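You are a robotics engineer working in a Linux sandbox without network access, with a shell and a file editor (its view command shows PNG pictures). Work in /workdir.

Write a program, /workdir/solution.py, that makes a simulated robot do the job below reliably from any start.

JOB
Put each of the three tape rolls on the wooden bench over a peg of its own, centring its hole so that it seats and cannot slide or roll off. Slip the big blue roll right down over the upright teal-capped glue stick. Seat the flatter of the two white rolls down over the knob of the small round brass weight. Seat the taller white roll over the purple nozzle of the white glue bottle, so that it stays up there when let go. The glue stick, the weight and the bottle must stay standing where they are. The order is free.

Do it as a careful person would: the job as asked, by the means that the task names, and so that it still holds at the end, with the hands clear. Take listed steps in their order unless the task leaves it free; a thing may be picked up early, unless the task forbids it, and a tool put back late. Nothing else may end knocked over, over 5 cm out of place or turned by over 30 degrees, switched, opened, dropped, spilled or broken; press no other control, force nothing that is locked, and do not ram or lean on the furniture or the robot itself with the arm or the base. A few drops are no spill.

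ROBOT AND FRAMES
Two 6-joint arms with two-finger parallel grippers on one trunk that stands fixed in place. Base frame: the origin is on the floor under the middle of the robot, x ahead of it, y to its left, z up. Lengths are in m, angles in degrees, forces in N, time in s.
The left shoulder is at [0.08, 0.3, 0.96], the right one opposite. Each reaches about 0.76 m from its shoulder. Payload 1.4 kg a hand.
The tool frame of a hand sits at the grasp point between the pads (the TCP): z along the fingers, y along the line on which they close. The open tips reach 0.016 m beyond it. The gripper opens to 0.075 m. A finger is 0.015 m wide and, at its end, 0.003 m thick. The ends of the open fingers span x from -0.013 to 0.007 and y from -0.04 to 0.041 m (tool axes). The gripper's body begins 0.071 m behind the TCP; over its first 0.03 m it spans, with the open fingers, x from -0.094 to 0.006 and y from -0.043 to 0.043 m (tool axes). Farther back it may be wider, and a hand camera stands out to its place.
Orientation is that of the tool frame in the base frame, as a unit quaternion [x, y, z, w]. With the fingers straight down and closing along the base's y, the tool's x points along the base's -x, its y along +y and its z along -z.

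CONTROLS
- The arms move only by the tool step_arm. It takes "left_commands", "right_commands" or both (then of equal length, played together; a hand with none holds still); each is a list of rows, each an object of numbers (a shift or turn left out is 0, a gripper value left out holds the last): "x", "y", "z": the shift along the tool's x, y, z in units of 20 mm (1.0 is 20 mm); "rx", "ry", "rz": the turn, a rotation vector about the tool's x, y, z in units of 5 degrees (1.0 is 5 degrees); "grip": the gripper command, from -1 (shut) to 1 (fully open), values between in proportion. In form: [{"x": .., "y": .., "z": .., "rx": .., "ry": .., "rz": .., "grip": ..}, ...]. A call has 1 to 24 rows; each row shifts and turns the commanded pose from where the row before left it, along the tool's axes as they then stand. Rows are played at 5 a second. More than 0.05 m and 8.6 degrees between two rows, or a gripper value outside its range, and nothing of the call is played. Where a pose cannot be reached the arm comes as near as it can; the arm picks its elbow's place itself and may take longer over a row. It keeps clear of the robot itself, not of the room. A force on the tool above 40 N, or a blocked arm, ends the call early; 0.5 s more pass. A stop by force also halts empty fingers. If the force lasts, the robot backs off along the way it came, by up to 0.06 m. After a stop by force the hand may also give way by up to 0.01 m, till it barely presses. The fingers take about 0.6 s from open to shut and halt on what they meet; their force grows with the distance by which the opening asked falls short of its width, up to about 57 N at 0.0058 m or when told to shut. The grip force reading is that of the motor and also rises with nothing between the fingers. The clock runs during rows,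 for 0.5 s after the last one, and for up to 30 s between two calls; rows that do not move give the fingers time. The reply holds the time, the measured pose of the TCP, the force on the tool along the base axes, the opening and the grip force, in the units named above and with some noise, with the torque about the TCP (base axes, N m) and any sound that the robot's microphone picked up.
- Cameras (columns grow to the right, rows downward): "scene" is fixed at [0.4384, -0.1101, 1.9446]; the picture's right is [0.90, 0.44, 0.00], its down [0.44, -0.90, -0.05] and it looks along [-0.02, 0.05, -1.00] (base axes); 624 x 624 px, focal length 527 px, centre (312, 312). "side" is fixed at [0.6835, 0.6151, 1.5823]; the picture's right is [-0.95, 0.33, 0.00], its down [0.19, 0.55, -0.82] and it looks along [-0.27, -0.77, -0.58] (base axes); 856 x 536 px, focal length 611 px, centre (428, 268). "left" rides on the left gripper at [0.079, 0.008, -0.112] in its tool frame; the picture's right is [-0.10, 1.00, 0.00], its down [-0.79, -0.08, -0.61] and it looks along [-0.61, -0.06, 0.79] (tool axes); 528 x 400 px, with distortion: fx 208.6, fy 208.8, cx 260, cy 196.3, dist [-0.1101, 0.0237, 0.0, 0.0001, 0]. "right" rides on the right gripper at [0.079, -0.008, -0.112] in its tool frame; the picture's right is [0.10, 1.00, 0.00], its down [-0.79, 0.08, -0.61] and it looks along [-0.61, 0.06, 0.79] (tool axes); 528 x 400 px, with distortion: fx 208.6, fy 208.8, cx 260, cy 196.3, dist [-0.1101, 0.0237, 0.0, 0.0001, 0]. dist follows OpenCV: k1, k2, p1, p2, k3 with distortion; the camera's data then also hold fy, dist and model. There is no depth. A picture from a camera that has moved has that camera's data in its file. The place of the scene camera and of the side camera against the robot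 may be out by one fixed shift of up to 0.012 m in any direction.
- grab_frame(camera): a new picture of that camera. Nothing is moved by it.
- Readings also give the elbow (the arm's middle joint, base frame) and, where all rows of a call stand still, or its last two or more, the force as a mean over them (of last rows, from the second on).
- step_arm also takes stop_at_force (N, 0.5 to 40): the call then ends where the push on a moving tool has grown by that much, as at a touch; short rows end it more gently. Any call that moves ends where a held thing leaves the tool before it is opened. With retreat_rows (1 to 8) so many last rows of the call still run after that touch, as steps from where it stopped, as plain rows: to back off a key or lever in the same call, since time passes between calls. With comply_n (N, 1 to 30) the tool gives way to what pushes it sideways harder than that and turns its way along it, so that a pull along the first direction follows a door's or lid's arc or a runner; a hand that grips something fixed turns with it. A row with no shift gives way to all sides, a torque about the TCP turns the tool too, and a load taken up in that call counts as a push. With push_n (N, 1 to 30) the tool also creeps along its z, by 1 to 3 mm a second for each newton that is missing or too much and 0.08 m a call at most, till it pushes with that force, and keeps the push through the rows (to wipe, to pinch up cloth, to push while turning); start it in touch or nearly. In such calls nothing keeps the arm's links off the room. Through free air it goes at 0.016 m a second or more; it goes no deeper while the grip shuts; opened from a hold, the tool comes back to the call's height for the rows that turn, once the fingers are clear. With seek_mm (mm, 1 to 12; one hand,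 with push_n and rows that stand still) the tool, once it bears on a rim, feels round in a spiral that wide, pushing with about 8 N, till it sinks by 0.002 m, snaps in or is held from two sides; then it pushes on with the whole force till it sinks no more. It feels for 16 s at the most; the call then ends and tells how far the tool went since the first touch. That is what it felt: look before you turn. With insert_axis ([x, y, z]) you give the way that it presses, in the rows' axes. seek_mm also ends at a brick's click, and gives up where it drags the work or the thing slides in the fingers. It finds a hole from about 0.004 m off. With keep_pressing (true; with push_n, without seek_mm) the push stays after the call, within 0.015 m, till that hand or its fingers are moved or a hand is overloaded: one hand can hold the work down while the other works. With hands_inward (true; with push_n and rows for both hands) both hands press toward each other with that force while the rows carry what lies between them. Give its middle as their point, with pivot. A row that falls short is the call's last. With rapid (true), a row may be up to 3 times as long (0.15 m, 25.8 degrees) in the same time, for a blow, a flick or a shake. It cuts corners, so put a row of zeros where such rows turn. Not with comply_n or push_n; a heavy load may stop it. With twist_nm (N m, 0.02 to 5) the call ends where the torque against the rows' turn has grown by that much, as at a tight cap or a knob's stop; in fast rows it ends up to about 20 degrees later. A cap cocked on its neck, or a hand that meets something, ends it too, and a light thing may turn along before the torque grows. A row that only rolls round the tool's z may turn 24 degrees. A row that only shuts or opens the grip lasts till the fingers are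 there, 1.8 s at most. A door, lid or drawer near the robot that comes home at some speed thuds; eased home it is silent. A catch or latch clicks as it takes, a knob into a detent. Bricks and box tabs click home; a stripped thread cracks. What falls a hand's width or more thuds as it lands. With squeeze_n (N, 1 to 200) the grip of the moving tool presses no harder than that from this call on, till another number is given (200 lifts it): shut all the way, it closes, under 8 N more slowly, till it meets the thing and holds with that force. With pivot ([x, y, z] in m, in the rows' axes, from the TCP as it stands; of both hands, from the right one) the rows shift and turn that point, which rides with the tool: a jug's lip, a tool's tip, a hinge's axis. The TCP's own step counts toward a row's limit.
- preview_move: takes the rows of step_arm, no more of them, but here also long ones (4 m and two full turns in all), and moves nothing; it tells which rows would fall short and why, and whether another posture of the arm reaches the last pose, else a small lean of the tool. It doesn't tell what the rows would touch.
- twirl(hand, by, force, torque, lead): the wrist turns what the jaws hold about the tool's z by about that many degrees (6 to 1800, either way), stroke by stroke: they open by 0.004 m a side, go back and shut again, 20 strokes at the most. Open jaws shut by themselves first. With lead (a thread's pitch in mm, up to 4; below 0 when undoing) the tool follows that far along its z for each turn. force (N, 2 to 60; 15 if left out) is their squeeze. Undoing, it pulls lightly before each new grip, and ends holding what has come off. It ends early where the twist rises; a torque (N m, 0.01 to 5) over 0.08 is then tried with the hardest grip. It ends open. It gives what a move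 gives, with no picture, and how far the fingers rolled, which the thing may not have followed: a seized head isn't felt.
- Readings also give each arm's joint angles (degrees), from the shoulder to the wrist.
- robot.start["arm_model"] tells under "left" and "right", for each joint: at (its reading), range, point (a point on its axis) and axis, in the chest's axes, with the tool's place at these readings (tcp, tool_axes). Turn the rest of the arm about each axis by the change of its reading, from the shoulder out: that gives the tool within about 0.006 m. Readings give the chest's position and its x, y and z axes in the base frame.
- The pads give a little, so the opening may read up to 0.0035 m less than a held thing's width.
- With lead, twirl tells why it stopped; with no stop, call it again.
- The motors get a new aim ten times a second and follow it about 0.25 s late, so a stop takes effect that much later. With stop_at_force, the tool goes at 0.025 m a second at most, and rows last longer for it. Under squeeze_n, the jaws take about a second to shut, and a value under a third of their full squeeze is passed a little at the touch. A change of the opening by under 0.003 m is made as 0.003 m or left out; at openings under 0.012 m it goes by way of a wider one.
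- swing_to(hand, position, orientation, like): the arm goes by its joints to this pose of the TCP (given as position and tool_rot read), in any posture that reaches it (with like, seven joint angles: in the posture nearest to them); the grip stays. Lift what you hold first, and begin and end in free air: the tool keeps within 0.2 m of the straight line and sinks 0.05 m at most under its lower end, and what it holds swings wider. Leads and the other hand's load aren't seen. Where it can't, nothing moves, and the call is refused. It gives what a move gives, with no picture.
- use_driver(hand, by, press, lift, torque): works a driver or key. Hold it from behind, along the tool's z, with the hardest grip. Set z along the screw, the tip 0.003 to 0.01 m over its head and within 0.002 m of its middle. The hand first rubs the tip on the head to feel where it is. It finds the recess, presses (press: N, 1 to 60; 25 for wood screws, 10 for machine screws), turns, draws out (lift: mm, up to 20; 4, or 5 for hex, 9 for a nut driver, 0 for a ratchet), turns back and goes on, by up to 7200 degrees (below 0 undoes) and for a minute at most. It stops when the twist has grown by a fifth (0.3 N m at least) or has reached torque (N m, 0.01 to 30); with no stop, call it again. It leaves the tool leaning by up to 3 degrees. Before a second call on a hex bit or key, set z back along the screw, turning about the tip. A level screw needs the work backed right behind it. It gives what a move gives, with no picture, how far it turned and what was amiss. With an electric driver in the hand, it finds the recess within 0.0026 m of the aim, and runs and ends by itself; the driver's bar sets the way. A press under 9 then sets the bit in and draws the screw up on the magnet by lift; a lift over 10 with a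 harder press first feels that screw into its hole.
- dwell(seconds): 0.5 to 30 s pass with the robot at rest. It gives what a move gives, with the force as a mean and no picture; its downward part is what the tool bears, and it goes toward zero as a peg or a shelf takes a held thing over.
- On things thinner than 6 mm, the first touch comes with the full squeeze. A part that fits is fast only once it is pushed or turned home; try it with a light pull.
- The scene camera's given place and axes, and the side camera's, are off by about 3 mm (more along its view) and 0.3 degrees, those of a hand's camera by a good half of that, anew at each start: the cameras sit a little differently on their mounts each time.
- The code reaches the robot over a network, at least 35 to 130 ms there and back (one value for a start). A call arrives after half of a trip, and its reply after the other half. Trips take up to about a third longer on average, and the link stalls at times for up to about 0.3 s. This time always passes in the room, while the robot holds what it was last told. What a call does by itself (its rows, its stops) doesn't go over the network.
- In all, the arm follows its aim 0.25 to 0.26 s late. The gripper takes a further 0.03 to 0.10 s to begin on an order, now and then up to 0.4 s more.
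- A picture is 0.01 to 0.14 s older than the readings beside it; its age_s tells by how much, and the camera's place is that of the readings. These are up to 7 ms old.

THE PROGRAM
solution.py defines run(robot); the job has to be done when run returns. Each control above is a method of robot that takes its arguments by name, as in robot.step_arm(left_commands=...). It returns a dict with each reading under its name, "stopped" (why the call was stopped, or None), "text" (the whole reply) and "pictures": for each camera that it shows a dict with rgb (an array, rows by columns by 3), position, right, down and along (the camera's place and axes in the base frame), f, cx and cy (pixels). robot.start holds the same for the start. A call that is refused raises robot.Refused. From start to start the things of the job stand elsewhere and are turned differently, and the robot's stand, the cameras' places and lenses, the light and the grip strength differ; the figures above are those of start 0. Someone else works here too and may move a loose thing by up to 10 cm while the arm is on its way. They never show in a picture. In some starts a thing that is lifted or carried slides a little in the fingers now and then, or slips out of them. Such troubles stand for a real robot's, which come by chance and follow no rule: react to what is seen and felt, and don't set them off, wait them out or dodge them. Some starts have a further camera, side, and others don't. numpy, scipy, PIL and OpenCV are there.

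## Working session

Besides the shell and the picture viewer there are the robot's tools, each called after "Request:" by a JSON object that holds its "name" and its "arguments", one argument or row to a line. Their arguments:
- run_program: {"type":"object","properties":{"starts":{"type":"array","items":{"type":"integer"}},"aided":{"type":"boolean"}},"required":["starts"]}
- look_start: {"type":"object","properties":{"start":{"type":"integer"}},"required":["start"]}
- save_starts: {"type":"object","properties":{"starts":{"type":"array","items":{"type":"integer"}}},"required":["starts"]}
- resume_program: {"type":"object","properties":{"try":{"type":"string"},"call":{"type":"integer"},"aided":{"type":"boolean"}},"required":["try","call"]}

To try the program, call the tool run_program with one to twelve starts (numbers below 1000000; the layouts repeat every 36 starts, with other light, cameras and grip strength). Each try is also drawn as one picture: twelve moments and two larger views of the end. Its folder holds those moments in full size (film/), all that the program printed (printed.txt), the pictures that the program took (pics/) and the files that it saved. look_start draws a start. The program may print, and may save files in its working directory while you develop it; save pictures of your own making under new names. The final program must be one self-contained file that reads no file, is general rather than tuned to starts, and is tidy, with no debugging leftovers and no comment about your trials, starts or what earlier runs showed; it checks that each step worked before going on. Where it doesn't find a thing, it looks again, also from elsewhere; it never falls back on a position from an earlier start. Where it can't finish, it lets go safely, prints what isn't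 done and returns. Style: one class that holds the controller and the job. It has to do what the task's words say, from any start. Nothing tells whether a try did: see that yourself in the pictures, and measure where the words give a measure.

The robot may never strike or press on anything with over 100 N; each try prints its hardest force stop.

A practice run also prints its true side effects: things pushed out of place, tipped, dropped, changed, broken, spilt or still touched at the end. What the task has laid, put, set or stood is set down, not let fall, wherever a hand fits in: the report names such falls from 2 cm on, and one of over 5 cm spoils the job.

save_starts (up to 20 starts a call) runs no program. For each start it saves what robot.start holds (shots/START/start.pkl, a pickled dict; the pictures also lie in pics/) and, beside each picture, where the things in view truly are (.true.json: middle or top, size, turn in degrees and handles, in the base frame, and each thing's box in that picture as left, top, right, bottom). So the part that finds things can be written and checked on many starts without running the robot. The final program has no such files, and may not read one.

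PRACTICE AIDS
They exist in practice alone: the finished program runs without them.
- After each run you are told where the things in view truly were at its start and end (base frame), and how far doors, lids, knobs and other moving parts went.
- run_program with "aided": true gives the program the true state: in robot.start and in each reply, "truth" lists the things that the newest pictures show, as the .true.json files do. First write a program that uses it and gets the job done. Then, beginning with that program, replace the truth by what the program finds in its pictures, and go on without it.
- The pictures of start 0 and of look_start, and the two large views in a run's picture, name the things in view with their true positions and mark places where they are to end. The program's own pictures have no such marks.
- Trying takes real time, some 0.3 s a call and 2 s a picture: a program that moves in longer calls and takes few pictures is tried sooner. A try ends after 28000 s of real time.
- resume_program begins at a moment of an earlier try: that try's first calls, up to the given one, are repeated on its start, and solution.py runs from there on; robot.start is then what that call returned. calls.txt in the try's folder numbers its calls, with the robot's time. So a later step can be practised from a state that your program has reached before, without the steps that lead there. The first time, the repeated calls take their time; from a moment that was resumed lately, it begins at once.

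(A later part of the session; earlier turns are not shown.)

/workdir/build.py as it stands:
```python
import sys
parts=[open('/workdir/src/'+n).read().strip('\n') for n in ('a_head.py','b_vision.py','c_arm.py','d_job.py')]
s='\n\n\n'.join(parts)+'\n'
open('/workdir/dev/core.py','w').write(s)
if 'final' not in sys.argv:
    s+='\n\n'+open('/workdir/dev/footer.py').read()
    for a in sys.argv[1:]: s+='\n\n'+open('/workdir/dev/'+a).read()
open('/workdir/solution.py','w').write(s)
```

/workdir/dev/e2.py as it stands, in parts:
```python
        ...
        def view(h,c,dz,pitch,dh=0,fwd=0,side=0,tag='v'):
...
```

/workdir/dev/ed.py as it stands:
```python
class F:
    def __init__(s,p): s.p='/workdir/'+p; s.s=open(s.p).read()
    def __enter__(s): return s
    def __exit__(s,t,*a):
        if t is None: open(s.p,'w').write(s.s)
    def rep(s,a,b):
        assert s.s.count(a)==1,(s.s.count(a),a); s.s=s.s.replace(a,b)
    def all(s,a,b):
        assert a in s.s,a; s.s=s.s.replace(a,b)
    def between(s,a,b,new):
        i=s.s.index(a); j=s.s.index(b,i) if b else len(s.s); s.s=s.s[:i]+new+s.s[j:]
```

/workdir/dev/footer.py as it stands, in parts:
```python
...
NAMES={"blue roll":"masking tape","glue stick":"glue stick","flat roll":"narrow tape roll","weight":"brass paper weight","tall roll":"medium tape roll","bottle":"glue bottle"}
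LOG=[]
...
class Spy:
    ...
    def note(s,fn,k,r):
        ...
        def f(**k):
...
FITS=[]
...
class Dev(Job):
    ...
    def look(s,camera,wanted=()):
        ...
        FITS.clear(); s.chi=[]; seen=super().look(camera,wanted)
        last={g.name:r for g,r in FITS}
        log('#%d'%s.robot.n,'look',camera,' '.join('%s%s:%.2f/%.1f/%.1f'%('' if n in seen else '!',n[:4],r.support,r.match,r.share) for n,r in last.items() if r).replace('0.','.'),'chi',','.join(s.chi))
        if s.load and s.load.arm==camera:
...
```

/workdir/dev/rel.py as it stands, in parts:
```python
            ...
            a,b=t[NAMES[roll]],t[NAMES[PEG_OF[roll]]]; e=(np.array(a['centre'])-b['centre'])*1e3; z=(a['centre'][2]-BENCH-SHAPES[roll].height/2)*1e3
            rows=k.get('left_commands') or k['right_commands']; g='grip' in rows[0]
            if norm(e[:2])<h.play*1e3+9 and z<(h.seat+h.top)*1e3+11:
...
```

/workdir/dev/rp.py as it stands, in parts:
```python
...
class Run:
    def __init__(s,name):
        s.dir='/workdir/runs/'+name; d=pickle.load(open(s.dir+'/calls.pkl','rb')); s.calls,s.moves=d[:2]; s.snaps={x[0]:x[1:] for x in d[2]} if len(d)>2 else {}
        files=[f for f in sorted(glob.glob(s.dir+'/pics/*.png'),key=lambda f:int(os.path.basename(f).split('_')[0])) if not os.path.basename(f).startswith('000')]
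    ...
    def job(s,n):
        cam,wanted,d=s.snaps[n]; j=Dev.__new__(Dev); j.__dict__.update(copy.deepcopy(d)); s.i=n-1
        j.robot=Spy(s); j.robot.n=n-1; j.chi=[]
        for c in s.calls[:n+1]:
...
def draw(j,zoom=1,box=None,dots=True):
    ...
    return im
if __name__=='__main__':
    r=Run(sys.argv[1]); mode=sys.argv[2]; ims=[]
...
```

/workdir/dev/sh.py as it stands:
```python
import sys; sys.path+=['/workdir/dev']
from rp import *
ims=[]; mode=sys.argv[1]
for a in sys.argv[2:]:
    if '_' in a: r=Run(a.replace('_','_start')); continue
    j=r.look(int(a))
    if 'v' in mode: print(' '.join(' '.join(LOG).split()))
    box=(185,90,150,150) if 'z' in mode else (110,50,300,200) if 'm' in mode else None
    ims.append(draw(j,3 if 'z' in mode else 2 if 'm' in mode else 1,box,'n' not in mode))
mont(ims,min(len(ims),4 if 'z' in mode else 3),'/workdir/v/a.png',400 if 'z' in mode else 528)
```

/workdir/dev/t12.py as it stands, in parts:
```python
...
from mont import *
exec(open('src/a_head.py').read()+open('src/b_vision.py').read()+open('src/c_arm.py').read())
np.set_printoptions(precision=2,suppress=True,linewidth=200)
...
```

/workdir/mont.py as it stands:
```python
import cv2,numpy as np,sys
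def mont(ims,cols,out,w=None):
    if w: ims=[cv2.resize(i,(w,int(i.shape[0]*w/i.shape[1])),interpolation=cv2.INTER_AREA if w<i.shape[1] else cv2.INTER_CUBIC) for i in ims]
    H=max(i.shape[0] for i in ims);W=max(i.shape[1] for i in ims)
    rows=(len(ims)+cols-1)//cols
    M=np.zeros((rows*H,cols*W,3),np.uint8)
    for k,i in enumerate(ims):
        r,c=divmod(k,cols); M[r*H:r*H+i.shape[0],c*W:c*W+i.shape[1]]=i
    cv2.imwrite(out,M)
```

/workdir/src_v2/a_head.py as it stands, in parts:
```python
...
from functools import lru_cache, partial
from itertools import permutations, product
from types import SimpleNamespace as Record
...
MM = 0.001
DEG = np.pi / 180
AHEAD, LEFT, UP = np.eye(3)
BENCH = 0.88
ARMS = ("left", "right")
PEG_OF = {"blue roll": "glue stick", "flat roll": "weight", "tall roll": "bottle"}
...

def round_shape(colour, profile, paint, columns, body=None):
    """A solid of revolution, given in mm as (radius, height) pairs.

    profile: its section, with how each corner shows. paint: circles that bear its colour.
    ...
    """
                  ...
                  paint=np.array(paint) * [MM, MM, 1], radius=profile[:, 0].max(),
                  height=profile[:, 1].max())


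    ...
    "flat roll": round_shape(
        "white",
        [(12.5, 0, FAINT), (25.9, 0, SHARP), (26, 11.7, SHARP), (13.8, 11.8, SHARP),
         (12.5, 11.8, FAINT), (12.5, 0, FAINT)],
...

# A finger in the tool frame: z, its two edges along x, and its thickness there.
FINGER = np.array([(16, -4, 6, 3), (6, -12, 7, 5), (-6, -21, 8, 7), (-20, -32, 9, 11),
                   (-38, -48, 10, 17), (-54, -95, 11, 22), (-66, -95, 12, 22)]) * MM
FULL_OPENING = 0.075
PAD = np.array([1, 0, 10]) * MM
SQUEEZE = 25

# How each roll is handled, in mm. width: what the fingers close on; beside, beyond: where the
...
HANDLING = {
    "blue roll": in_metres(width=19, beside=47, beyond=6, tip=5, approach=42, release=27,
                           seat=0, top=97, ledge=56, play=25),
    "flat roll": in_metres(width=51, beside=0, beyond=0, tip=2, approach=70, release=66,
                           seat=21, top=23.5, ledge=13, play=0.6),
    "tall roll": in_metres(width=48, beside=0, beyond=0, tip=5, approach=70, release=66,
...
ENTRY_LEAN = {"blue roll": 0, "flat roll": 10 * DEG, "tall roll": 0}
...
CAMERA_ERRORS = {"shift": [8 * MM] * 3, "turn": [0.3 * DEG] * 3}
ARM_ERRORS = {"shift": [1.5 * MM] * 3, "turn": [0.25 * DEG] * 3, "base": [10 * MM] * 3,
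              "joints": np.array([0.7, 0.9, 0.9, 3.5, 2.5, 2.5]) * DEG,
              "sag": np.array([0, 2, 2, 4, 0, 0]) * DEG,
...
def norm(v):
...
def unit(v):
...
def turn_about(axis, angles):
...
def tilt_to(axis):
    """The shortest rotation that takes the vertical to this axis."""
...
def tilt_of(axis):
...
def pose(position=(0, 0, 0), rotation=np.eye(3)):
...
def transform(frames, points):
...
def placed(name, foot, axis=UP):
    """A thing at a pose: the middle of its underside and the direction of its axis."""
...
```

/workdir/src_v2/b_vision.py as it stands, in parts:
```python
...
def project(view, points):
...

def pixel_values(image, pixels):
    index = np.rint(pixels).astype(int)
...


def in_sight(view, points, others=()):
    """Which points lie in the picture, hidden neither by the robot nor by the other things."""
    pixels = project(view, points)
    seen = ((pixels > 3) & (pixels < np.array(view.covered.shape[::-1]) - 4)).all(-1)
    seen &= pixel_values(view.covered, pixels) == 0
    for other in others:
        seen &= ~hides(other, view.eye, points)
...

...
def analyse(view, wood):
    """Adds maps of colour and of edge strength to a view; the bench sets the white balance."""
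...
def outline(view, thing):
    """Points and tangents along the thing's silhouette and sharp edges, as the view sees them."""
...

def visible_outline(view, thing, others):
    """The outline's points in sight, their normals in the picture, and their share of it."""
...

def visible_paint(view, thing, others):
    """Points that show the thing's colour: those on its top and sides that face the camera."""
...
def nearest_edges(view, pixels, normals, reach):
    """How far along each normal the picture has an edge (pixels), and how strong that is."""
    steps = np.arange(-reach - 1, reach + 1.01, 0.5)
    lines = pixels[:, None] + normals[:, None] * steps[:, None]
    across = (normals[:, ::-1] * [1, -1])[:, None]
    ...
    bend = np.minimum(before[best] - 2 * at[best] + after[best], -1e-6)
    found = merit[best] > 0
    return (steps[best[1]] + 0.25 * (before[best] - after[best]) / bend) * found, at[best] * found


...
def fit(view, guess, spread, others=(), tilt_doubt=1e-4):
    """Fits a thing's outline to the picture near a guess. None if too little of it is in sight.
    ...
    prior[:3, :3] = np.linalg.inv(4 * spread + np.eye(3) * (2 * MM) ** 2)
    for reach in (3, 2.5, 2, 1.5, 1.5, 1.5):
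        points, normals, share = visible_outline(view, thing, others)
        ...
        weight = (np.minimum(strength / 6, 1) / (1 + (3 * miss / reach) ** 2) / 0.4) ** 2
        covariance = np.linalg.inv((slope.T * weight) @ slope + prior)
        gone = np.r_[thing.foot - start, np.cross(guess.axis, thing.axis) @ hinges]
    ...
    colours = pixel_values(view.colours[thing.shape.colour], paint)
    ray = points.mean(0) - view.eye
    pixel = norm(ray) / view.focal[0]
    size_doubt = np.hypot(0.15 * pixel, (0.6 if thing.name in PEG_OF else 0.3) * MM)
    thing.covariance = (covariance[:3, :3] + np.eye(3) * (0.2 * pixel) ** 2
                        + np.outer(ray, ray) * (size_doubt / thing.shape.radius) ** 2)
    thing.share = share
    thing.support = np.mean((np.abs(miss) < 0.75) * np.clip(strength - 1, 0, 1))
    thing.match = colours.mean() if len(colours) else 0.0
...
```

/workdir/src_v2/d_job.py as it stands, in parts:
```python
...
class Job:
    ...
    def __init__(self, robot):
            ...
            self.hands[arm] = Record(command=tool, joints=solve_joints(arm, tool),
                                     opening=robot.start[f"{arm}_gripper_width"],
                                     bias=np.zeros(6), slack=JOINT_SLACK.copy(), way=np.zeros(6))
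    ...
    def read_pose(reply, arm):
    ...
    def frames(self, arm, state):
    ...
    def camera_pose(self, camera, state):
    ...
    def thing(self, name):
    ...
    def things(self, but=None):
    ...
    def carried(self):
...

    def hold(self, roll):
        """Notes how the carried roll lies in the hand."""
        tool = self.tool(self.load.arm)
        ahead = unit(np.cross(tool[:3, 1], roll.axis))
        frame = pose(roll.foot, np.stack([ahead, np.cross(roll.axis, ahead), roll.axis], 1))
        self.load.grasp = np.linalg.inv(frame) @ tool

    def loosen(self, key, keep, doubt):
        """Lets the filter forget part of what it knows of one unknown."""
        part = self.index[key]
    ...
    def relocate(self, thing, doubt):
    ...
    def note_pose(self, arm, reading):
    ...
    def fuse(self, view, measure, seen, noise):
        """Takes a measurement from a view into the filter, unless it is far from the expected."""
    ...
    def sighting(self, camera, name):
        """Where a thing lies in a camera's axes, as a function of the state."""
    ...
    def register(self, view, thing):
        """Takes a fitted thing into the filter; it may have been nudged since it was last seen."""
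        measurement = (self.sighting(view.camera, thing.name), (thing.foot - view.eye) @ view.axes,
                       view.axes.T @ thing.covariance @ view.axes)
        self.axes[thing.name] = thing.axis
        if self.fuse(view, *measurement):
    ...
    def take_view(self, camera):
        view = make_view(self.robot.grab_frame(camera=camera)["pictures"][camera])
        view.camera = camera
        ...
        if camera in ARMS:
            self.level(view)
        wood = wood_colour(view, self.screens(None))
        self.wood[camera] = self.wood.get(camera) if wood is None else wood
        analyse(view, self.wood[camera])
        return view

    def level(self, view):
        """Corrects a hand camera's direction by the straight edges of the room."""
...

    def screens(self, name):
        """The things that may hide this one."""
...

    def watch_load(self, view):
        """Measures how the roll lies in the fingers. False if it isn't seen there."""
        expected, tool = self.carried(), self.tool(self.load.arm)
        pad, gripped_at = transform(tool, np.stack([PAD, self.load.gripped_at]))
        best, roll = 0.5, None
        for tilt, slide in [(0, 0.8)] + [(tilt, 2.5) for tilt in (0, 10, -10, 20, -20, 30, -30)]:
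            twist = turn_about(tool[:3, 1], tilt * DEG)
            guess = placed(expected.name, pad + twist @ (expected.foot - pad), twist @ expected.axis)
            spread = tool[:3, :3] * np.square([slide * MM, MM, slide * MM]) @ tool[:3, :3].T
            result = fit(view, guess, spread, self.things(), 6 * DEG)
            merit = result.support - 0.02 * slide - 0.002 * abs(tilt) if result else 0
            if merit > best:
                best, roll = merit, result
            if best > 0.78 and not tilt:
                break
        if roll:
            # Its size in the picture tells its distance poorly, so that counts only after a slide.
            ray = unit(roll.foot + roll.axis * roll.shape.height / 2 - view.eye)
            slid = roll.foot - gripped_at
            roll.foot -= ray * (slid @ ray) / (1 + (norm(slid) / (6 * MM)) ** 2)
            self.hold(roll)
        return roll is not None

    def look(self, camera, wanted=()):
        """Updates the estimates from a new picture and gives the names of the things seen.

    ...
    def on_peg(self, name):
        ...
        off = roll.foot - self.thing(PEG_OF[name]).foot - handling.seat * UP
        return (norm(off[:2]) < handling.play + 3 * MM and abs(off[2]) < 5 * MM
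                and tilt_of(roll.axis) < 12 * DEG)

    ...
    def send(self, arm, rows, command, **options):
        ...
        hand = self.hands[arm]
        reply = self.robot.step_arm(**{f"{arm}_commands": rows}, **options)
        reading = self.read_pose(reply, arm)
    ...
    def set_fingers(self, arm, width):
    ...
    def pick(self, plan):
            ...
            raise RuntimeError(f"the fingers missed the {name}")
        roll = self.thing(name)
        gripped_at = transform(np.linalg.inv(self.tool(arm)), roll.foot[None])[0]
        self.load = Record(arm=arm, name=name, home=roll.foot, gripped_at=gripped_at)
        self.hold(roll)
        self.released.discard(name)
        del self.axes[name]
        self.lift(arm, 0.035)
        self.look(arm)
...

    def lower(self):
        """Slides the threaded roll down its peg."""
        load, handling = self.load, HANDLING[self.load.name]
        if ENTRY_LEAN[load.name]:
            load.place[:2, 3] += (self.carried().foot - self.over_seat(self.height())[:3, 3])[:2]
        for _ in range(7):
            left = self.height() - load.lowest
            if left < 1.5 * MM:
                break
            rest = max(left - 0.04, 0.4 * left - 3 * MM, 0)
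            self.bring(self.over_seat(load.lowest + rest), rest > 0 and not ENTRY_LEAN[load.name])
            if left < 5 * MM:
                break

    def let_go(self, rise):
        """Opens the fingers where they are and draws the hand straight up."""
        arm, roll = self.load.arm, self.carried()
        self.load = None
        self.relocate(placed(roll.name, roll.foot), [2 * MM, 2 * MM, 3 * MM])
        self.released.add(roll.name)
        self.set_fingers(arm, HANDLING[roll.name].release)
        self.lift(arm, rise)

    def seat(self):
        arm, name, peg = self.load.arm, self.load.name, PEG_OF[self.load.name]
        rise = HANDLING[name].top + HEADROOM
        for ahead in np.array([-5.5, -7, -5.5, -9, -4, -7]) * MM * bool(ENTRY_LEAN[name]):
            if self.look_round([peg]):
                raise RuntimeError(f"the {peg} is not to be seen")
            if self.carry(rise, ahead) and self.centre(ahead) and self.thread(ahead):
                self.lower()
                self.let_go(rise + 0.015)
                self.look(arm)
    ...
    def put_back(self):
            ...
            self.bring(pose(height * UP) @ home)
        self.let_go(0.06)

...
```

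```bash
cd /workdir && cat > dev/e5.py <<'E'
import sys; sys.path+=['/workdir/dev']
from ed import *
with F('src/a_head.py') as f:
    f.rep('''def round_shape(colour, profile, paint, columns, body=None):
    """A solid of revolution, given in mm as (radius, height) pairs.
''','''def round_shape(colour, roughness, profile, paint, columns, body=None):
    """A solid of revolution, given in mm as (radius, height) pairs and true to its roughness.
''')
    f.rep("height=profile[:, 1].max())","height=profile[:, 1].max(), roughness=roughness * MM)")
    f.rep('        "blue",\n','        "blue", 1.2,\n'); f.all('        "white",\n','        "white", 0.7,\n')
    for c in ('brass','teal','purple'): f.rep(f'        "{c}",\n',f'        "{c}", 0.4,\n')
    f.between('# A finger in the tool frame','FULL_OPENING','''# A finger in the tool frame: z, its two edges along x, and its thickness there.
FINGER = np.array([(16, -4, 6, 3), (5, -15, 7, 5), (-7, -26, 8, 7.5), (-21, -38, 9, 11.5),
                   (-38, -52, 10, 17), (-54, -95, 11, 22), (-66, -95, 12, 22)]) * MM
# The corners of a fingertip's outline, as the hand's camera sees it.
FINGERTIP = np.array([(-26.4, 0.9, -7.1), (-15.1, 0.2, 4.9), (-4.7, 0.3, 16.2), (5.5, 0.4, 16.2),
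                      (5.7, 2.8, 16.5), (6, 4.8, 4.9), (4.9, 7.6, -7.2)]) * MM
''')
    f.rep('ARM_ERRORS = {"shift": [1.5 * MM] * 3, "turn": [0.25 * DEG] * 3, "base": [10 * MM] * 3,\n              "joints"','ARM_ERRORS = {"shift": np.array([1.5, 1.5, 2.8]) * MM, "turn": [0.25 * DEG] * 3,\n              "base": [10 * MM] * 3, "joints"')
with F('src/b_vision.py') as f:
    f.between('def visible_outline','def visible_paint','''def picture_normals(view, points, tangents):
    along = unit(project(view, points + 0.1 * MM * tangents) - project(view, points))
    return along[:, ::-1] * [1, -1]


def crossing_rates(view, points, normals):
    """By how many pixels the points move along their normals for a shift along each axis."""
    motion = project(view, points + 1e-5 * np.eye(3)[:, None]) - project(view, points)
    return (motion * normals).sum(-1).T / 1e-5


def visible_outline(view, thing, others):
    """The outline's points in sight, their normals in the picture, and their share of it."""
    points, tangents = outline(view, thing)
    seen = in_sight(view, points, others)
    share = seen.sum() / max(len(seen), 1)
    return points[seen], picture_normals(view, points[seen], tangents[seen]), share


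''')
    f.rep('''    pixels = project(view, points)
    motion = np.stack([project(view, points + MM * e) - pixels for e in np.eye(3)], -1) / MM
    motion = np.einsum("nij,ni->nj", motion, normals)
''','''    motion = crossing_rates(view, points, normals)
''')
    f.between('        pixels = project(view, points)\n        miss, strength','        covariance = np.linalg.inv((slope.T','''        ray = points.mean(0) - view.eye
        pixel = norm(ray) / view.focal[0]
        leeway = max(thing.shape.roughness / pixel, 0.75)
        miss, strength, weight = nearest_edges(view, project(view, points), normals, reach * leeway)
        slope, hinges = crossing_rates(view, points, normals), tilt_to(thing.axis)[:, :2]
        slope = np.hstack([slope, np.cross(points - thing.foot, slope) @ hinges])
''')
    f.rep('for reach in (3, 2.5, 2, 1.5, 1.5, 1.5):','for reach in (4, 3.3, 2.7, 2, 2, 2):')
    f.rep('''    ray = points.mean(0) - view.eye
    pixel = norm(ray) / view.focal[0]
    size_doubt = np.hypot(0.15 * pixel, (0.6 if thing.name in PEG_OF else 0.3) * MM)
''','''    size_doubt = np.hypot(0.15 * pixel, 0.8 * thing.shape.roughness)
''')
    f.rep('np.mean((np.abs(miss) < 0.75)','np.mean((np.abs(miss) < leeway)')
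    f.rep('''    """How far along each normal the picture has an edge (pixels), and how strong that is."""
    steps = np.arange(-reach - 1, reach + 1.01, 0.5)
''','''    """How far along each normal the picture has an edge (pixels), its strength and its weight."""
    steps = np.arange(-round(2 * reach) - 2, round(2 * reach) + 3) / 2
''')
    f.rep('''    found = merit[best] > 0
    return (steps[best[1]] + 0.25 * (before[best] - after[best]) / bend) * found, at[best] * found
''','''    miss = steps[best[1]] + np.clip(0.25 * (before[best] - after[best]) / bend, -0.5, 0.5)
    strength = at[best] * (merit[best] > 0)
    return miss, strength, (np.minimum(strength / 6, 1) / (1 + (3 * miss / reach) ** 2) / 0.4) ** 2


def find_fingers(view, tool, opening):
    """Where the hand's own picture shows its grasp point, and the covariance. None if unclear."""
    corners = (FINGERTIP + opening / 2 * LEFT) * np.array([[[1, 1, 1]], [[1, -1, 1]]])
    starts, sides = corners[:, :-1], np.diff(corners, axis=1)
    points = transform(tool, np.linspace(starts + sides / 8, starts + sides * 7 / 8, 4))
    tangents = np.broadcast_to(unit(sides) @ tool[:3, :3].T, points.shape)
    points, shift = points.reshape(-1, 3), np.zeros(3)
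    normals = picture_normals(view, points, tangents.reshape(-1, 3))
    slope = crossing_rates(view, points, normals)
    for reach in (7, 7, 5, 4, 3, 2, 1.5, 1.5):
        miss, strength, weight = nearest_edges(view, project(view, points + shift), normals, reach)
        covariance = np.linalg.inv((slope.T * weight) @ slope + np.eye(3) / MM ** 2)
        shift += covariance @ slope.T @ (weight * miss)
    if np.mean((np.abs(miss) < 0.6) & (strength > 3)) < 0.7:
        return None
    ray = unit(tool[:3, 3] - view.eye)
    return tool[:3, 3] + shift, covariance + (0.05 * np.eye(3) + 4 * np.outer(ray, ray)) * MM ** 2
''')
with F('src/d_job.py') as f:
    f.between('    def hold(self','    def loosen','''    def hold(self, roll):
        """Notes how the carried roll lies in the hand; the pads keep it square to them."""
        tool = self.tool(self.load.arm)
        aside = tool[:3, 1]
        ahead = unit(np.cross(aside, roll.axis))
        frame = pose(roll.foot, np.stack([ahead, aside, np.cross(ahead, aside)], 1))
        self.load.grasp = np.linalg.inv(frame) @ tool

''')
    f.rep('''            self.level(view)
''','''            self.level(view)
            self.gauge_fingers(view)
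''')
    f.rep('''    def screens(self, name):''','''    def gauge_fingers(self, view):
        """Corrects a hand camera's place on its mount by where it sees the empty fingers."""
        arm = view.camera

        def measure(state):
            tool = np.linalg.inv(self.camera_pose(arm, state)) @ self.frames(arm, state)[-1]
            return tool[..., :3, 3]

        result = None if self.load else find_fingers(view, self.tool(arm), self.hands[arm].opening)
        if result:
            self.fuse(view, measure, *in_camera(view, *result))

    def screens(self, name):''')
    f.rep('''        measurement = (self.sighting(view.camera, thing.name), (thing.foot - view.eye) @ view.axes,
                       view.axes.T @ thing.covariance @ view.axes)
''','''        measurement = (self.sighting(view.camera, thing.name),
                       *in_camera(view, thing.foot, thing.covariance))
''')
    f.between('    def watch_load','    def look(self','''    def watch_load(self, view):
        """Measures how the roll lies in the fingers. False if it isn't seen there."""
        load, expected, tool = self.load, self.carried(), self.tool(self.load.arm)
        pad, axes = transform(tool, PAD[None])[0], tool[:3, :3]
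        sliding = axes * np.square([2 * MM, 0.2 * MM, 2 * MM]) @ axes.T
        best, roll = 0.5, None
        for tilt, slide in [(0, 0.2)] + [(tilt, 2) for tilt in (0, 10, -10, 20, -20, 30, -30)]:
            twist = turn_about(axes[:, 1], tilt * DEG)
            guess = placed(load.name, pad + twist @ (expected.foot - pad), twist @ expected.axis)
            result = fit(view, guess, slide * sliding, self.things(), 6 * DEG)
            merit = result.support - 0.02 * slide - 0.002 * abs(tilt) if result else 0
            if merit > best:
                best, roll = merit, result
            if best > 0.8 and not tilt:
                break
        if roll:
            # What the picture tells poorly is taken from where the roll was pinched.
            self.hold(roll)
            slid = transform(tool @ np.linalg.inv(load.grasp), load.pinched[None])[0] - pad
            doubt = roll.covariance + np.outer(axes[:, 1], axes[:, 1]) * roll.shape.roughness ** 2
            roll.foot -= doubt @ np.linalg.solve(doubt + sliding, slid)
            self.hold(roll)
        return roll is not None

''')
    f.rep('''        return (norm(off[:2]) < handling.play + 3 * MM and abs(off[2]) < 5 * MM
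                and tilt_of(roll.axis) < 12 * DEG)''','''        return norm(off[:2]) < handling.play + 8 * MM and abs(off[2]) < 7 * MM''')
    f.rep('''        gripped_at = transform(np.linalg.inv(self.tool(arm)), roll.foot[None])[0]
        self.load = Record(arm=arm, name=name, home=roll.foot, gripped_at=gripped_at)
        self.hold(roll)
''','''        load = self.load = Record(arm=arm, name=name, home=roll.foot)
        self.hold(roll)
        load.grasp[1, 3] = np.sign(load.grasp[1, 3]) * handling.beside
        load.pinched = transform(load.grasp, PAD[None])[0]
''')
    f.between('    def lower(self','    def seat(self','''    def lower(self):
        """Slides the threaded roll down its peg. Where it catches, it is eased this way and that."""
        load, close_fit = self.load, bool(ENTRY_LEAN[self.load.name])
        if close_fit:
            load.place[:2, 3] += (self.carried().foot - self.over_seat(self.height())[:3, 3])[:2]
        easings = cycle(np.array([(-1.5, 0, 0), (0.5, 1.2, 0), (0, -2.4, 0), (1, 1.2, 0)]) * MM)
        before = np.inf
        for _ in range(10):
            left = self.height() - load.lowest
            if left < 1.5 * MM or before < 5 * MM:
                break
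            if before - left < 2.5 * MM:
                load.place = load.place @ pose(next(easings))
                self.bring(self.over_seat(self.height() + 1.5 * MM), free=False)
            before, rest = left, max(left - 0.04, 0.4 * left - 3 * MM, -MM)
            self.bring(self.over_seat(load.lowest + rest, -MM * close_fit),
                       free=rest > 0 and not close_fit)

    def let_go(self, floor, rise):
        """Opens the fingers over what the roll is to rest on, and draws the hand straight up."""
        arm, roll = self.load.arm, self.carried()
        self.load = None
        doubt = [2 * MM, 2 * MM, 1.5 * MM + abs(roll.foot[2] - floor) / 2]
        self.relocate(placed(roll.name, [*roll.foot[:2], floor]), doubt)
        self.released.add(roll.name)
        self.set_fingers(arm, HANDLING[roll.name].release)
        self.lift(arm, rise)

''')
    f.rep('self.let_go(rise + 0.015)','self.let_go(BENCH + HANDLING[name].seat, rise + 0.015)')
    f.rep('self.let_go(0.06)','self.let_go(load.home[2], 0.06)')
with F('src/a_head.py') as f: f.rep('import permutations, product','import cycle, permutations, product')
with F('src/b_vision.py') as f:
    f.rep('def pixel_values','''def in_camera(view, point, covariance):
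    return (point - view.eye) @ view.axes, view.axes.T @ covariance @ view.axes


def pixel_values''')
with F('dev/footer.py') as f:
    f.rep("last={g.name:r for g,r in FITS}","last={g.name:r for g,r in FITS}\n        if s.load: last[s.load.name]=max([r for g,r in FITS if r and g.name==s.load.name],key=lambda r:r.support,default=None)")
with F('dev/rp.py') as f:
    f.rep("j.robot=Spy(s);","""
        if j.load and not hasattr(j.load,'pinched'):
            k=n
            while any(m<k for m in s.snaps) and s.snaps[max(m for m in s.snaps if m<k)][2]['load']: k=max(m for m in s.snaps if m<k)
            g=s.snaps[k][2]['load'].grasp.copy(); j.load.pinched=transform(g,PAD[None])[0]
        j.robot=Spy(s);""".lstrip())
E
python3 dev/e5.py && python3 build.py && python3 dev/sh.py mv 011_5 11 25 011_15 77 79 011_10 102 
```

```text
Traceback (most recent call last):
  File "/workdir/dev/sh.py", line 6, in <module>
    j=r.look(int(a))
  File "/workdir/dev/rp.py", line 29, in look
    j,cam,w=s.job(n); LOG.clear(); j.seen=j.look(cam,w); Dev.snaps.clear(); return j
                                          ~~~~~~^^^^^^^
  File "/workdir/solution.py", line 1469, in look
    FITS.clear(); s.chi=[]; seen=super().look(camera,wanted)
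                                 ~~~~~~~~~~~~^^^^^^^^^^^^^^^
  File "/workdir/solution.py", line 971, in look
    view = self.take_view(camera)
  File "/workdir/solution.py", line 1463, in take_view
    s.view=super().take_view(c); return s.view
           ~~~~~~~~~~~~~~~~~^^^
  File "/workdir/solution.py", line 874, in take_view
    self.gauge_fingers(view)
    ~~~~~~~~~~~~~~~~~~^^^^^^
  File "/workdir/solution.py", line 899, in gauge_fingers
    result = None if self.load else find_fingers(view, self.tool(arm), self.hands[arm].opening)
                                    ~~~~~~~~~~~~^^^^^^^^^^^^^^^^^^^^^^^^^^^^^^^^^^^^^^^^^^^^^^^
  File "/workdir/solution.py", line 445, in find_fingers
    miss, strength, weight = nearest_edges(view, project(view, points + shift), normals, reach)
                             ~~~~~~~~~~~~~^^^^^^^^^^^^^^^^^^^^^^^^^^^^^^^^^^^^^^^^^^^^^^^^^^^^^
  File "/workdir/solution.py", line 423, in nearest_edges
    shades = sum(cv2.remap(view.lab, np.float32(lines + k * across), None, cv2.INTER_CUBIC,
             ~~~^^^^^^^^^^^^^^^^^^^^^^^^^^^^^^^^^^^^^^^^^^^^^^^^^^^^^^^^^^^^^^^^^^^^^^^^^^^
  File "/workdir/solution.py", line 423, in <genexpr>
    shades = sum(cv2.remap(view.lab, np.float32(lines + k * across), None, cv2.INTER_CUBIC,
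                           ^^^^^^^^
AttributeError: 'types.SimpleNamespace' object has no attribute 'lab'
```

View /workdir/v/a.png

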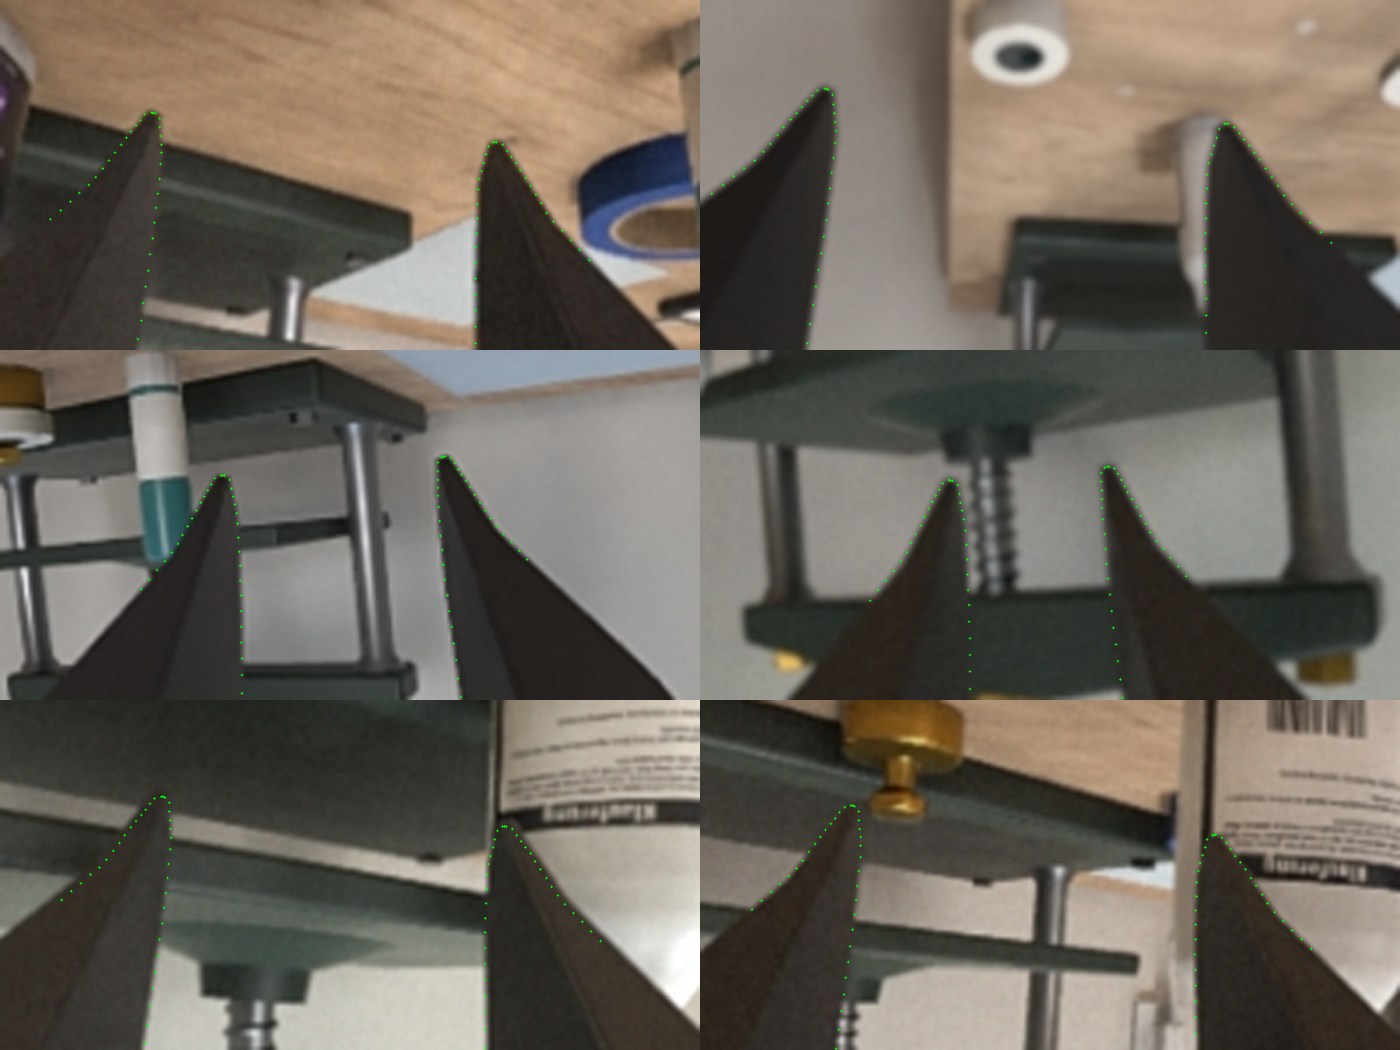

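```bash
cd /workdir && cat > dev/e6.py <<'E'
import sys; sys.path+=['/workdir/dev']
from ed import *
with F('src/d_job.py') as f:
    f.rep('''            self.level(view)
            self.gauge_fingers(view)
''','''            self.level(view)
''')
    f.rep('''        analyse(view, self.wood[camera])
''','''        analyse(view, self.wood[camera])
        if camera in ARMS and not self.load:
            self.gauge_fingers(view)
''')
    f.rep('None if self.load else find_fingers','find_fingers')
E
python3 dev/e6.py; python3 build.py; cat > dev/replay.py <<'E'
# replay.py prefix... : runs the present perception over recorded runs
import sys; sys.path+=['/workdir/dev']
from rp import *
import multiprocessing as mp
def replay(name,upto=None):
    r=Run(name); j=Dev(Spy(r)); out=[]; LOG.clear()
    for n in range(1,len(r.calls)):
        fn,k,c=r.calls[n]; r.i=n-1; j.robot.n=n-1
        if 'refused' in c: continue
        if fn=='grab_frame':
            cam,w,_=r.snaps[n]; j.seen=seen=j.look(cam,w); Dev.snaps.clear()
            if n==upto: return j
            T=j.robot.truth; ts=j.things()+([j.carried()] if j.load else [])
            err={t.name:(t.foot+t.axis*t.shape.height/2-T[NAMES[t.name]]['centre'])*1e3 for t in ts if NAMES[t.name] in T}
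            fits={}
            for g,f in FITS:
                if f and f.support>fits.get(g.name,(0,))[0]: fits[g.name]=(f.support,f.match,f.share)
            out.append(dict(run=name,n=n,cam=cam,seen=seen,err=err,fits=fits,load=j.load and j.load.name,arm=j.load and j.load.arm,chi=[float(x) for x in j.chi],rel=set(j.released),seated=set(j.seated),pos={t.name:t.foot for t in ts},eye=j.view.eye,tilt={t.name:(tilt_of(t.axis)/DEG,T.get(NAMES[t.name],{}).get('tilt')) for t in ts}))
            continue
        j.robot.note(fn,k,c); arm='left' if 'left_commands' in k else 'right'; row=k[arm+'_commands'][0]
        later=[m for m in r.snaps if m>n]; nl=r.snaps[min(later)][2]['load'] if later else None
        if 'grip' in row and row['grip']>-1 and j.load:
            t=j.carried(); on=norm((t.foot-j.thing(PEG_OF[t.name]).foot)[:2])<.03
            j.set_fingers=j.lift=lambda *a:None; j.let_go(BENCH+HANDLING[t.name].seat*on,0); del j.set_fingers,j.lift
        j.note_pose(arm,j.read_pose(c,arm)); j.hands[arm].opening=c[arm+'_gripper_width']
        if j.load and j.load.arm==arm and j.hands[arm].opening<HANDLING[j.load.name].width-.01: j.load=None
        if row.get('grip')==-1 and nl: j.take(arm,nl.name)
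    open(r.dir+'/replay.txt','w').write('\n'.join(LOG)+'\n')
    return out
if __name__=='__main__':
    cv2.setNumThreads(1)
    names=[os.path.basename(d) for a in sys.argv[1:] for d in sorted(glob.glob('/workdir/runs/'+a+'*'))]
    with mp.Pool(2) as p: R=sum(p.map(replay,names,1),[])
    pickle.dump(R,open('/workdir/dev/replay.pkl','wb'))
E
cat > dev/rs.py <<'E'
import sys; sys.path+=['/workdir/dev']
from rp import *
R=pickle.load(open('/workdir/dev/replay.pkl','rb')); tag=lambda x:x['run'].replace('_start','_')+'#%d'%x['n']
for roll,peg in PEG_OF.items():
    L=[x for x in R if x['load']==roll and x['cam']==x['arm']]
    s=np.array([x['fits'].get(roll,(0,))[0] for x in L]); print(roll,len(L),'support pct',np.percentile(s,[0,5,25,50])*100,'unseen',[tag(x) for x in L if roll not in x['seen']][:8])
    N=[x for x in L if peg in x['err'] and roll in x['err'] and norm((x['pos'][roll]-x['pos'][peg])[:2])<.03]
    if not N: continue
    E=[]
    for x in N:
        a=unit((x['pos'][peg]-x['eye'])*[1,1,0]); e=x['err'][roll]-x['err'][peg]; E.append([e@a,e@np.cross(UP,a),e[2],x['tilt'][roll][0]-x['tilt'][roll][1]])
    E=np.array(E); print('   rel err',np.median(E,0),E.std(0),'worst',[(tag(N[i]),E[i,k].round(1).item()) for k,i in enumerate(np.abs(E).argmax(0))],'peg unseen',[tag(x) for x in N if peg not in x['seen']][:8])
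print('missed:',' '.join('%s:%s%s:%.2f/%.1f'%(tag(x),x['cam'][:2],n[:4],*f[:2]) for x in R for n,f in x['fits'].items() if n in x['pos'] and n not in x['seen'] and f[2]>.6 and n!=x['load'])[:1500].replace('0.','.'))
print('chi:',' '.join('%s:%s%d'%(tag(x),x['cam'][:2],max(x['chi'])) for x in R if x['chi'] and max(x['chi'])>25)[:1500],len(R))
print('big err:',' '.join(sorted({'%s:%s'%(x['run'].replace('_start','_'),n[:4]) for x in R for n,e in x['err'].items() if norm(e)>20})))
E
python3 - <<'E'
import sys; sys.path+=['/workdir/dev']
from ed import *
with F('src/d_job.py') as f:
    f.between('        roll = self.thing(name)\n        load = self.load = Record','        self.lift(arm, 0.035)','        self.take(arm, name)\n')
    f.rep('    def loosen(self','''    def take(self, arm, name):
        """Notes that the fingers have closed on this roll."""
        roll = self.thing(name)
        load = self.load = Record(arm=arm, name=name, home=roll.foot)
        self.hold(roll)
        load.grasp[1, 3] = np.sign(load.grasp[1, 3]) * HANDLING[name].beside
        load.pinched = transform(load.grasp, PAD[None])[0]
        self.released.discard(name)
        del self.axes[name]

    def loosen(self''')
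E
python3 build.py; export OMP_NUM_THREADS=1 OPENBLAS_NUM_THREADS=1; time python3 dev/replay.py 010 011 && python3 dev/rs.py
```

```text
blue roll 86 support pct [81.7 86.6 90.1 93.5] unseen []
   rel err [ 0.7  0.2 -0.8 -0.2] [1.8 1.7 0.6 0.6] worst [('011_17#57', -4.6), ('010_7#82', 2.8), ('011_5#82', -2.5), ('010_1#55', -2.0)] peg unseen []
flat roll 114 support pct [58.8 71.2 80.6 88.3] unseen []
   rel err [-0.7  0.2  0.1  0.1] [3.4 0.7 3.8 2.1] worst [('011_10#127', -20.4), ('011_10#129', 4.3), ('011_10#127', 31.7), ('011_15#137', -7.6)] peg unseen ['011_10#121', '011_10#124', '011_10#127', '011_10#129']
tall roll 69 support pct [74.1 75.9 80.1 85. ] unseen []
   rel err [-1.1 -0.1 -0.4 -0.5] [1.2 0.5 0.9 1.6] worst [('011_5#141', -4.5), ('011_9#92', -1.1), ('011_10#176', -2.2), ('011_15#53', 4.9)] peg unseen []
missed: 010_1#11:ritall:.67/.9 010_10#13:letall:.63/.5 010_10#24:letall:.77/.3 010_10#45:lebott:.47/.0 010_5#19:letall:.57/1.0 010_5#25:scglue:.33/1.0 010_5#26:siblue:.59/1.0 010_5#26:siglue:.44/.0 010_5#27:leblue:.43/1.0 010_5#27:leglue:.22/.0 010_5#28:riblue:.43/.6 010_5#28:riglue:.37/.0 010_5#30:riblue:.55/.7 010_5#30:riglue:.25/.6 010_5#32:riblue:.59/.7 010_5#32:riglue:.25/.5 010_5#34:riblue:.59/.7 010_5#36:riblue:.46/1.0 010_5#41:leblue:.36/.8 010_5#41:leglue:.25/.3 010_5#43:leblue:.44/.8 010_5#43:leglue:.17/.0 010_5#45:leglue:.33/.3 010_5#47:leglue:.20/.0 010_5#54:riblue:.47/1.0 010_5#56:riblue:.45/1.0 010_5#58:riblue:.44/.5 010_5#63:scglue:.20/.0 010_5#64:siblue:.30/.6 010_5#64:siglue:.31/.0 010_5#66:riglue:.27/.0 010_5#79:scglue:.27/1.0 010_5#80:siglue:.38/.7 010_5#81:leglue:.17/.0 010_5#82:riglue:.33/.0 010_5#84:riglue:.32/.6 010_5#86:riglue:.34/.5 010_5#88:riglue:.25/.6 010_5#95:leglue:.37/.2 010_5#97:leglue:.23/.0 010_5#99:leglue:.26/.2 010_5#101:leglue:.16/.0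 010_5#107:riglue:.25/.0 010_5#109:riglue:.45/.0 010_5#115:riglue:.34/.0 010_5#116:scglue:.23/.0 010_5#118:riglue:.11/.0 010_5#121:riglue:.28/.0 010_5#127:riglue:.19/.0 010_5#129:scglue:.30/1.0 010_5#130:siglue:.38/.7 010_5#131:leglue:.19/.0 010_5#132:riglue:.29/.0 010_5#134:riglue:.31/.5 010_5#136:riglue:.27/.5 010_5#138:riglue:.30/.6 010_5#145:leglue:.32/.2 010_5#147:leglue:.30/.2 010_5#149:leglue:.23/.3 010_
chi: 010_1#70:ri53 010_1#72:ri36 010_1#76:ri33 010_1#77:sc184 010_10#67:sc58 010_5#25:sc199 010_5#66:ri44 010_6#34:sc47 010_6#62:sc39 010_6#90:le34 010_7#7:ri37 010_7#8:sc31 010_7#68:le26 010_7#90:le39 011_10#131:le53 011_10#141:le49 011_10#149:le171 011_14#105:le40 011_15#189:sc81 011_15#210:si42 011_19#97:sc86 011_9#37:le34 011_9#40:sc58 011_9#67:ri33 011_9#70:sc205 011_9#73:ri39 011_9#83:sc51 868
big err: 010_5:glue 010_7:flat 010_7:tall 011_10:weig
real	2m47.198s
user	5m22.902s
sys	0m3.686s
```

```bash
cd /workdir && cat > dev/rq.py <<'E'
import sys; sys.path+=['/workdir/dev']
from rp import *
R=pickle.load(open('/workdir/dev/replay.pkl','rb'))
for a in sys.argv[1:]:
    run,lo,hi,*names=a.split(':')
    for x in R:
        if x['run']==run.replace('_','_start') and int(lo)<=x['n']<=int(hi):
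            print(run,x['n'],x['cam'],' '.join('%s%s %s %s t%.0f/%s'%('' if n in x['seen'] else '!',n[:4],'%.2f/%.1f/%.1f'%x['fits'][n] if n in x['fits'] else '-',x['err'][n],*x['tilt'][n]) for n in x['err'] if n[:4] in names),[int(c) for c in x['chi']])
E
python3 dev/rq.py 010_1:68:78:tall:bott 011_9:34:41:tall:bott:blue:glue 011_9:64:73:flat:weig 010_7:6:9:tall:flat 011_15:130:140:flat:weig| sed 's/  */ /g'
```

```text
010_1 68 right bott 0.85/1.0/1.0 [-2.6 2.1 0.6] t0/0 tall 0.92/1.0/1.0 [-2.7 2.3 0.5] t0/0 [0, 1, 1, 0, 1, 1, 3, 0]
010_1 70 right bott 0.78/1.0/1.0 [-2.6 2.2 0.6] t0/0 tall 0.88/1.0/1.0 [-2.8 2.3 0.5] t0/0 [0, 3, 1, 53, 1, 0, 0, 4, 2]
010_1 72 right bott 0.76/0.9/1.0 [-2.6 2.2 0.6] t0/0 tall 0.97/0.9/1.0 [-2.8 2.3 0.5] t0/0 [0, 4, 0, 36, 3, 0, 0, 0, 1]
010_1 76 right bott 0.78/1.0/1.0 [-2.6 2.1 0.7] t0/0 tall 0.90/0.9/0.8 [-4. 2.8 0.2] t2/0 [0, 5, 33, 1, 16, 6, 2]
010_1 77 scene bott 1.00/1.0/1.0 [-2.6 2.2 0.6] t0/0 !tall - [-3.2 2.3 0.4] t2/0 [184, 4, 22, 0, 1, 0]
011_9 37 left !blue - [3.3 4. 0.4] t0/0 glue 0.86/0.9/0.6 [0.2 3.5 0.6] t0/0 bott 0.96/0.9/1.0 [0.4 3. 0.6] t0/0 tall 0.84/0.9/1.0 [0.4 3.2 0. ] t0/0 [0, 34, 1, 1, 1, 0]
011_9 40 scene blue 0.88/1.0/1.0 [2.9 3.7 0.4] t1/0 glue 0.66/1.0/1.0 [4.8 4.9 0.6] t0/0 bott 0.90/1.0/1.0 [2.7 3. 0.6] t0/0 tall 0.94/1.0/1.0 [2.7 3.4 0. ] t0/0 [1, 0, 0, 0, 58, 0, 1]
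011_9 67 right weig 0.89/1.0/0.7 [ 0.5 3.7 -0.2] t0/0 flat 0.82/0.5/0.8 [ 1.5 3.2 -0.6] t0/0 [0, 33, 1, 1, 10, 14]
011_9 70 scene weig 0.64/1.0/0.5 [ 4.3 4.3 -0.2] t0/0 flat 0.71/1.0/0.9 [ 1.7 3.4 -1.7] t6/0 [1, 0, 205, 1, 2, 1, 0]
011_9 73 right weig 0.92/0.9/0.7 [ 0.5 3.5 -0.2] t0/0 flat 0.79/0.8/0.9 [ 2. 3.4 -0.8] t1/0 [1, 6, 1, 4, 39, 4, 2, 4]
010_7 6 left tall 1.00/1.0/1.0 [ 0.4 -1.4 0.5] t0/0 flat 0.91/1.0/1.0 [ 4. -5.2 -0.4] t0/0 [2, 2, 1, 0, 3, 6, 2, 2]
010_7 7 right tall 0.96/0.9/1.0 [ 2.1 -1. 0.4] t0/0 flat 0.98/0.9/1.0 [ 3.3 -0.8 -0.4] t0/0 [0, 4, 0, 37, 2, 2, 9, 1, 0]
010_7 8 scene tall 0.92/1.0/1.0 [ 4.7 -2.5 0.4] t0/0 flat 0.89/1.0/1.0 [ 3.7 -1.6 -0.4] t0/0 [3, 0, 2, 31, 0, 1, 0]
011_15 131 right weig 0.97/1.0/1.0 [ 0.4 -2.4 -0.2] t0/0 flat 0.76/0.0/0.8 [-0.8 -2.4 -0.3] t12/11 [1, 1, 1, 0]
011_15 134 scene !weig - [ 0.4 -2.4 -0.2] t0/0 !flat - [-1. -2.8 -0.1] t14/13 [0, 0, 3]
011_15 135 side weig 0.88/1.0/0.3 [ 0.4 -2.4 -0.2] t0/0 !flat - [-1. -2.8 -0.1] t14/13 [3, 1, 0]
011_15 137 right weig 0.84/1.0/1.0 [ 0.4 -2.4 -0.2] t0/0 flat 0.87/0.0/0.9 [-5.1 -2.7 -4. ] t4/12 [1, 0, 0, 0]
011_15 140 right weig 0.77/1.0/1.0 [ 0.4 -2.4 -0.2] t0/0 flat 0.59/0.1/0.9 [-3.7 -3.1 -4. ] t5/12 [0, 2, 4, 1]
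```

```bash
cd /workdir && cat > dev/rv.py <<'E'
import sys; sys.path+=['/workdir/dev']
from replay import *
mode=sys.argv[1]; ims=[]
for a in sys.argv[2:]:
    run,*ns=a.split(':'); ns=list(map(int,ns))
    def hook(j,seen):
        j.seen=seen
        if j.robot.n in ns:
            box=(185,90,150,150) if 'z' in mode else (110,50,300,200) if 'm' in mode else None
            for dots in ((0,1) if 'b' in mode else (1,)): ims.append(draw(j,3 if 'z' in mode else 2 if 'm' in mode else 1,box,dots))
    Dev.hook=hook; replay(run.replace('_','_start'),max(ns))
mont(ims,min(len(ims),4 if 'z' in mode else 3),'/workdir/v/a.png',380 if 'z' in mode else 528)
E
rm v/a.png; python3 dev/rv.py zb 011_15:79:131:137:140
```

```text
(no output)
```

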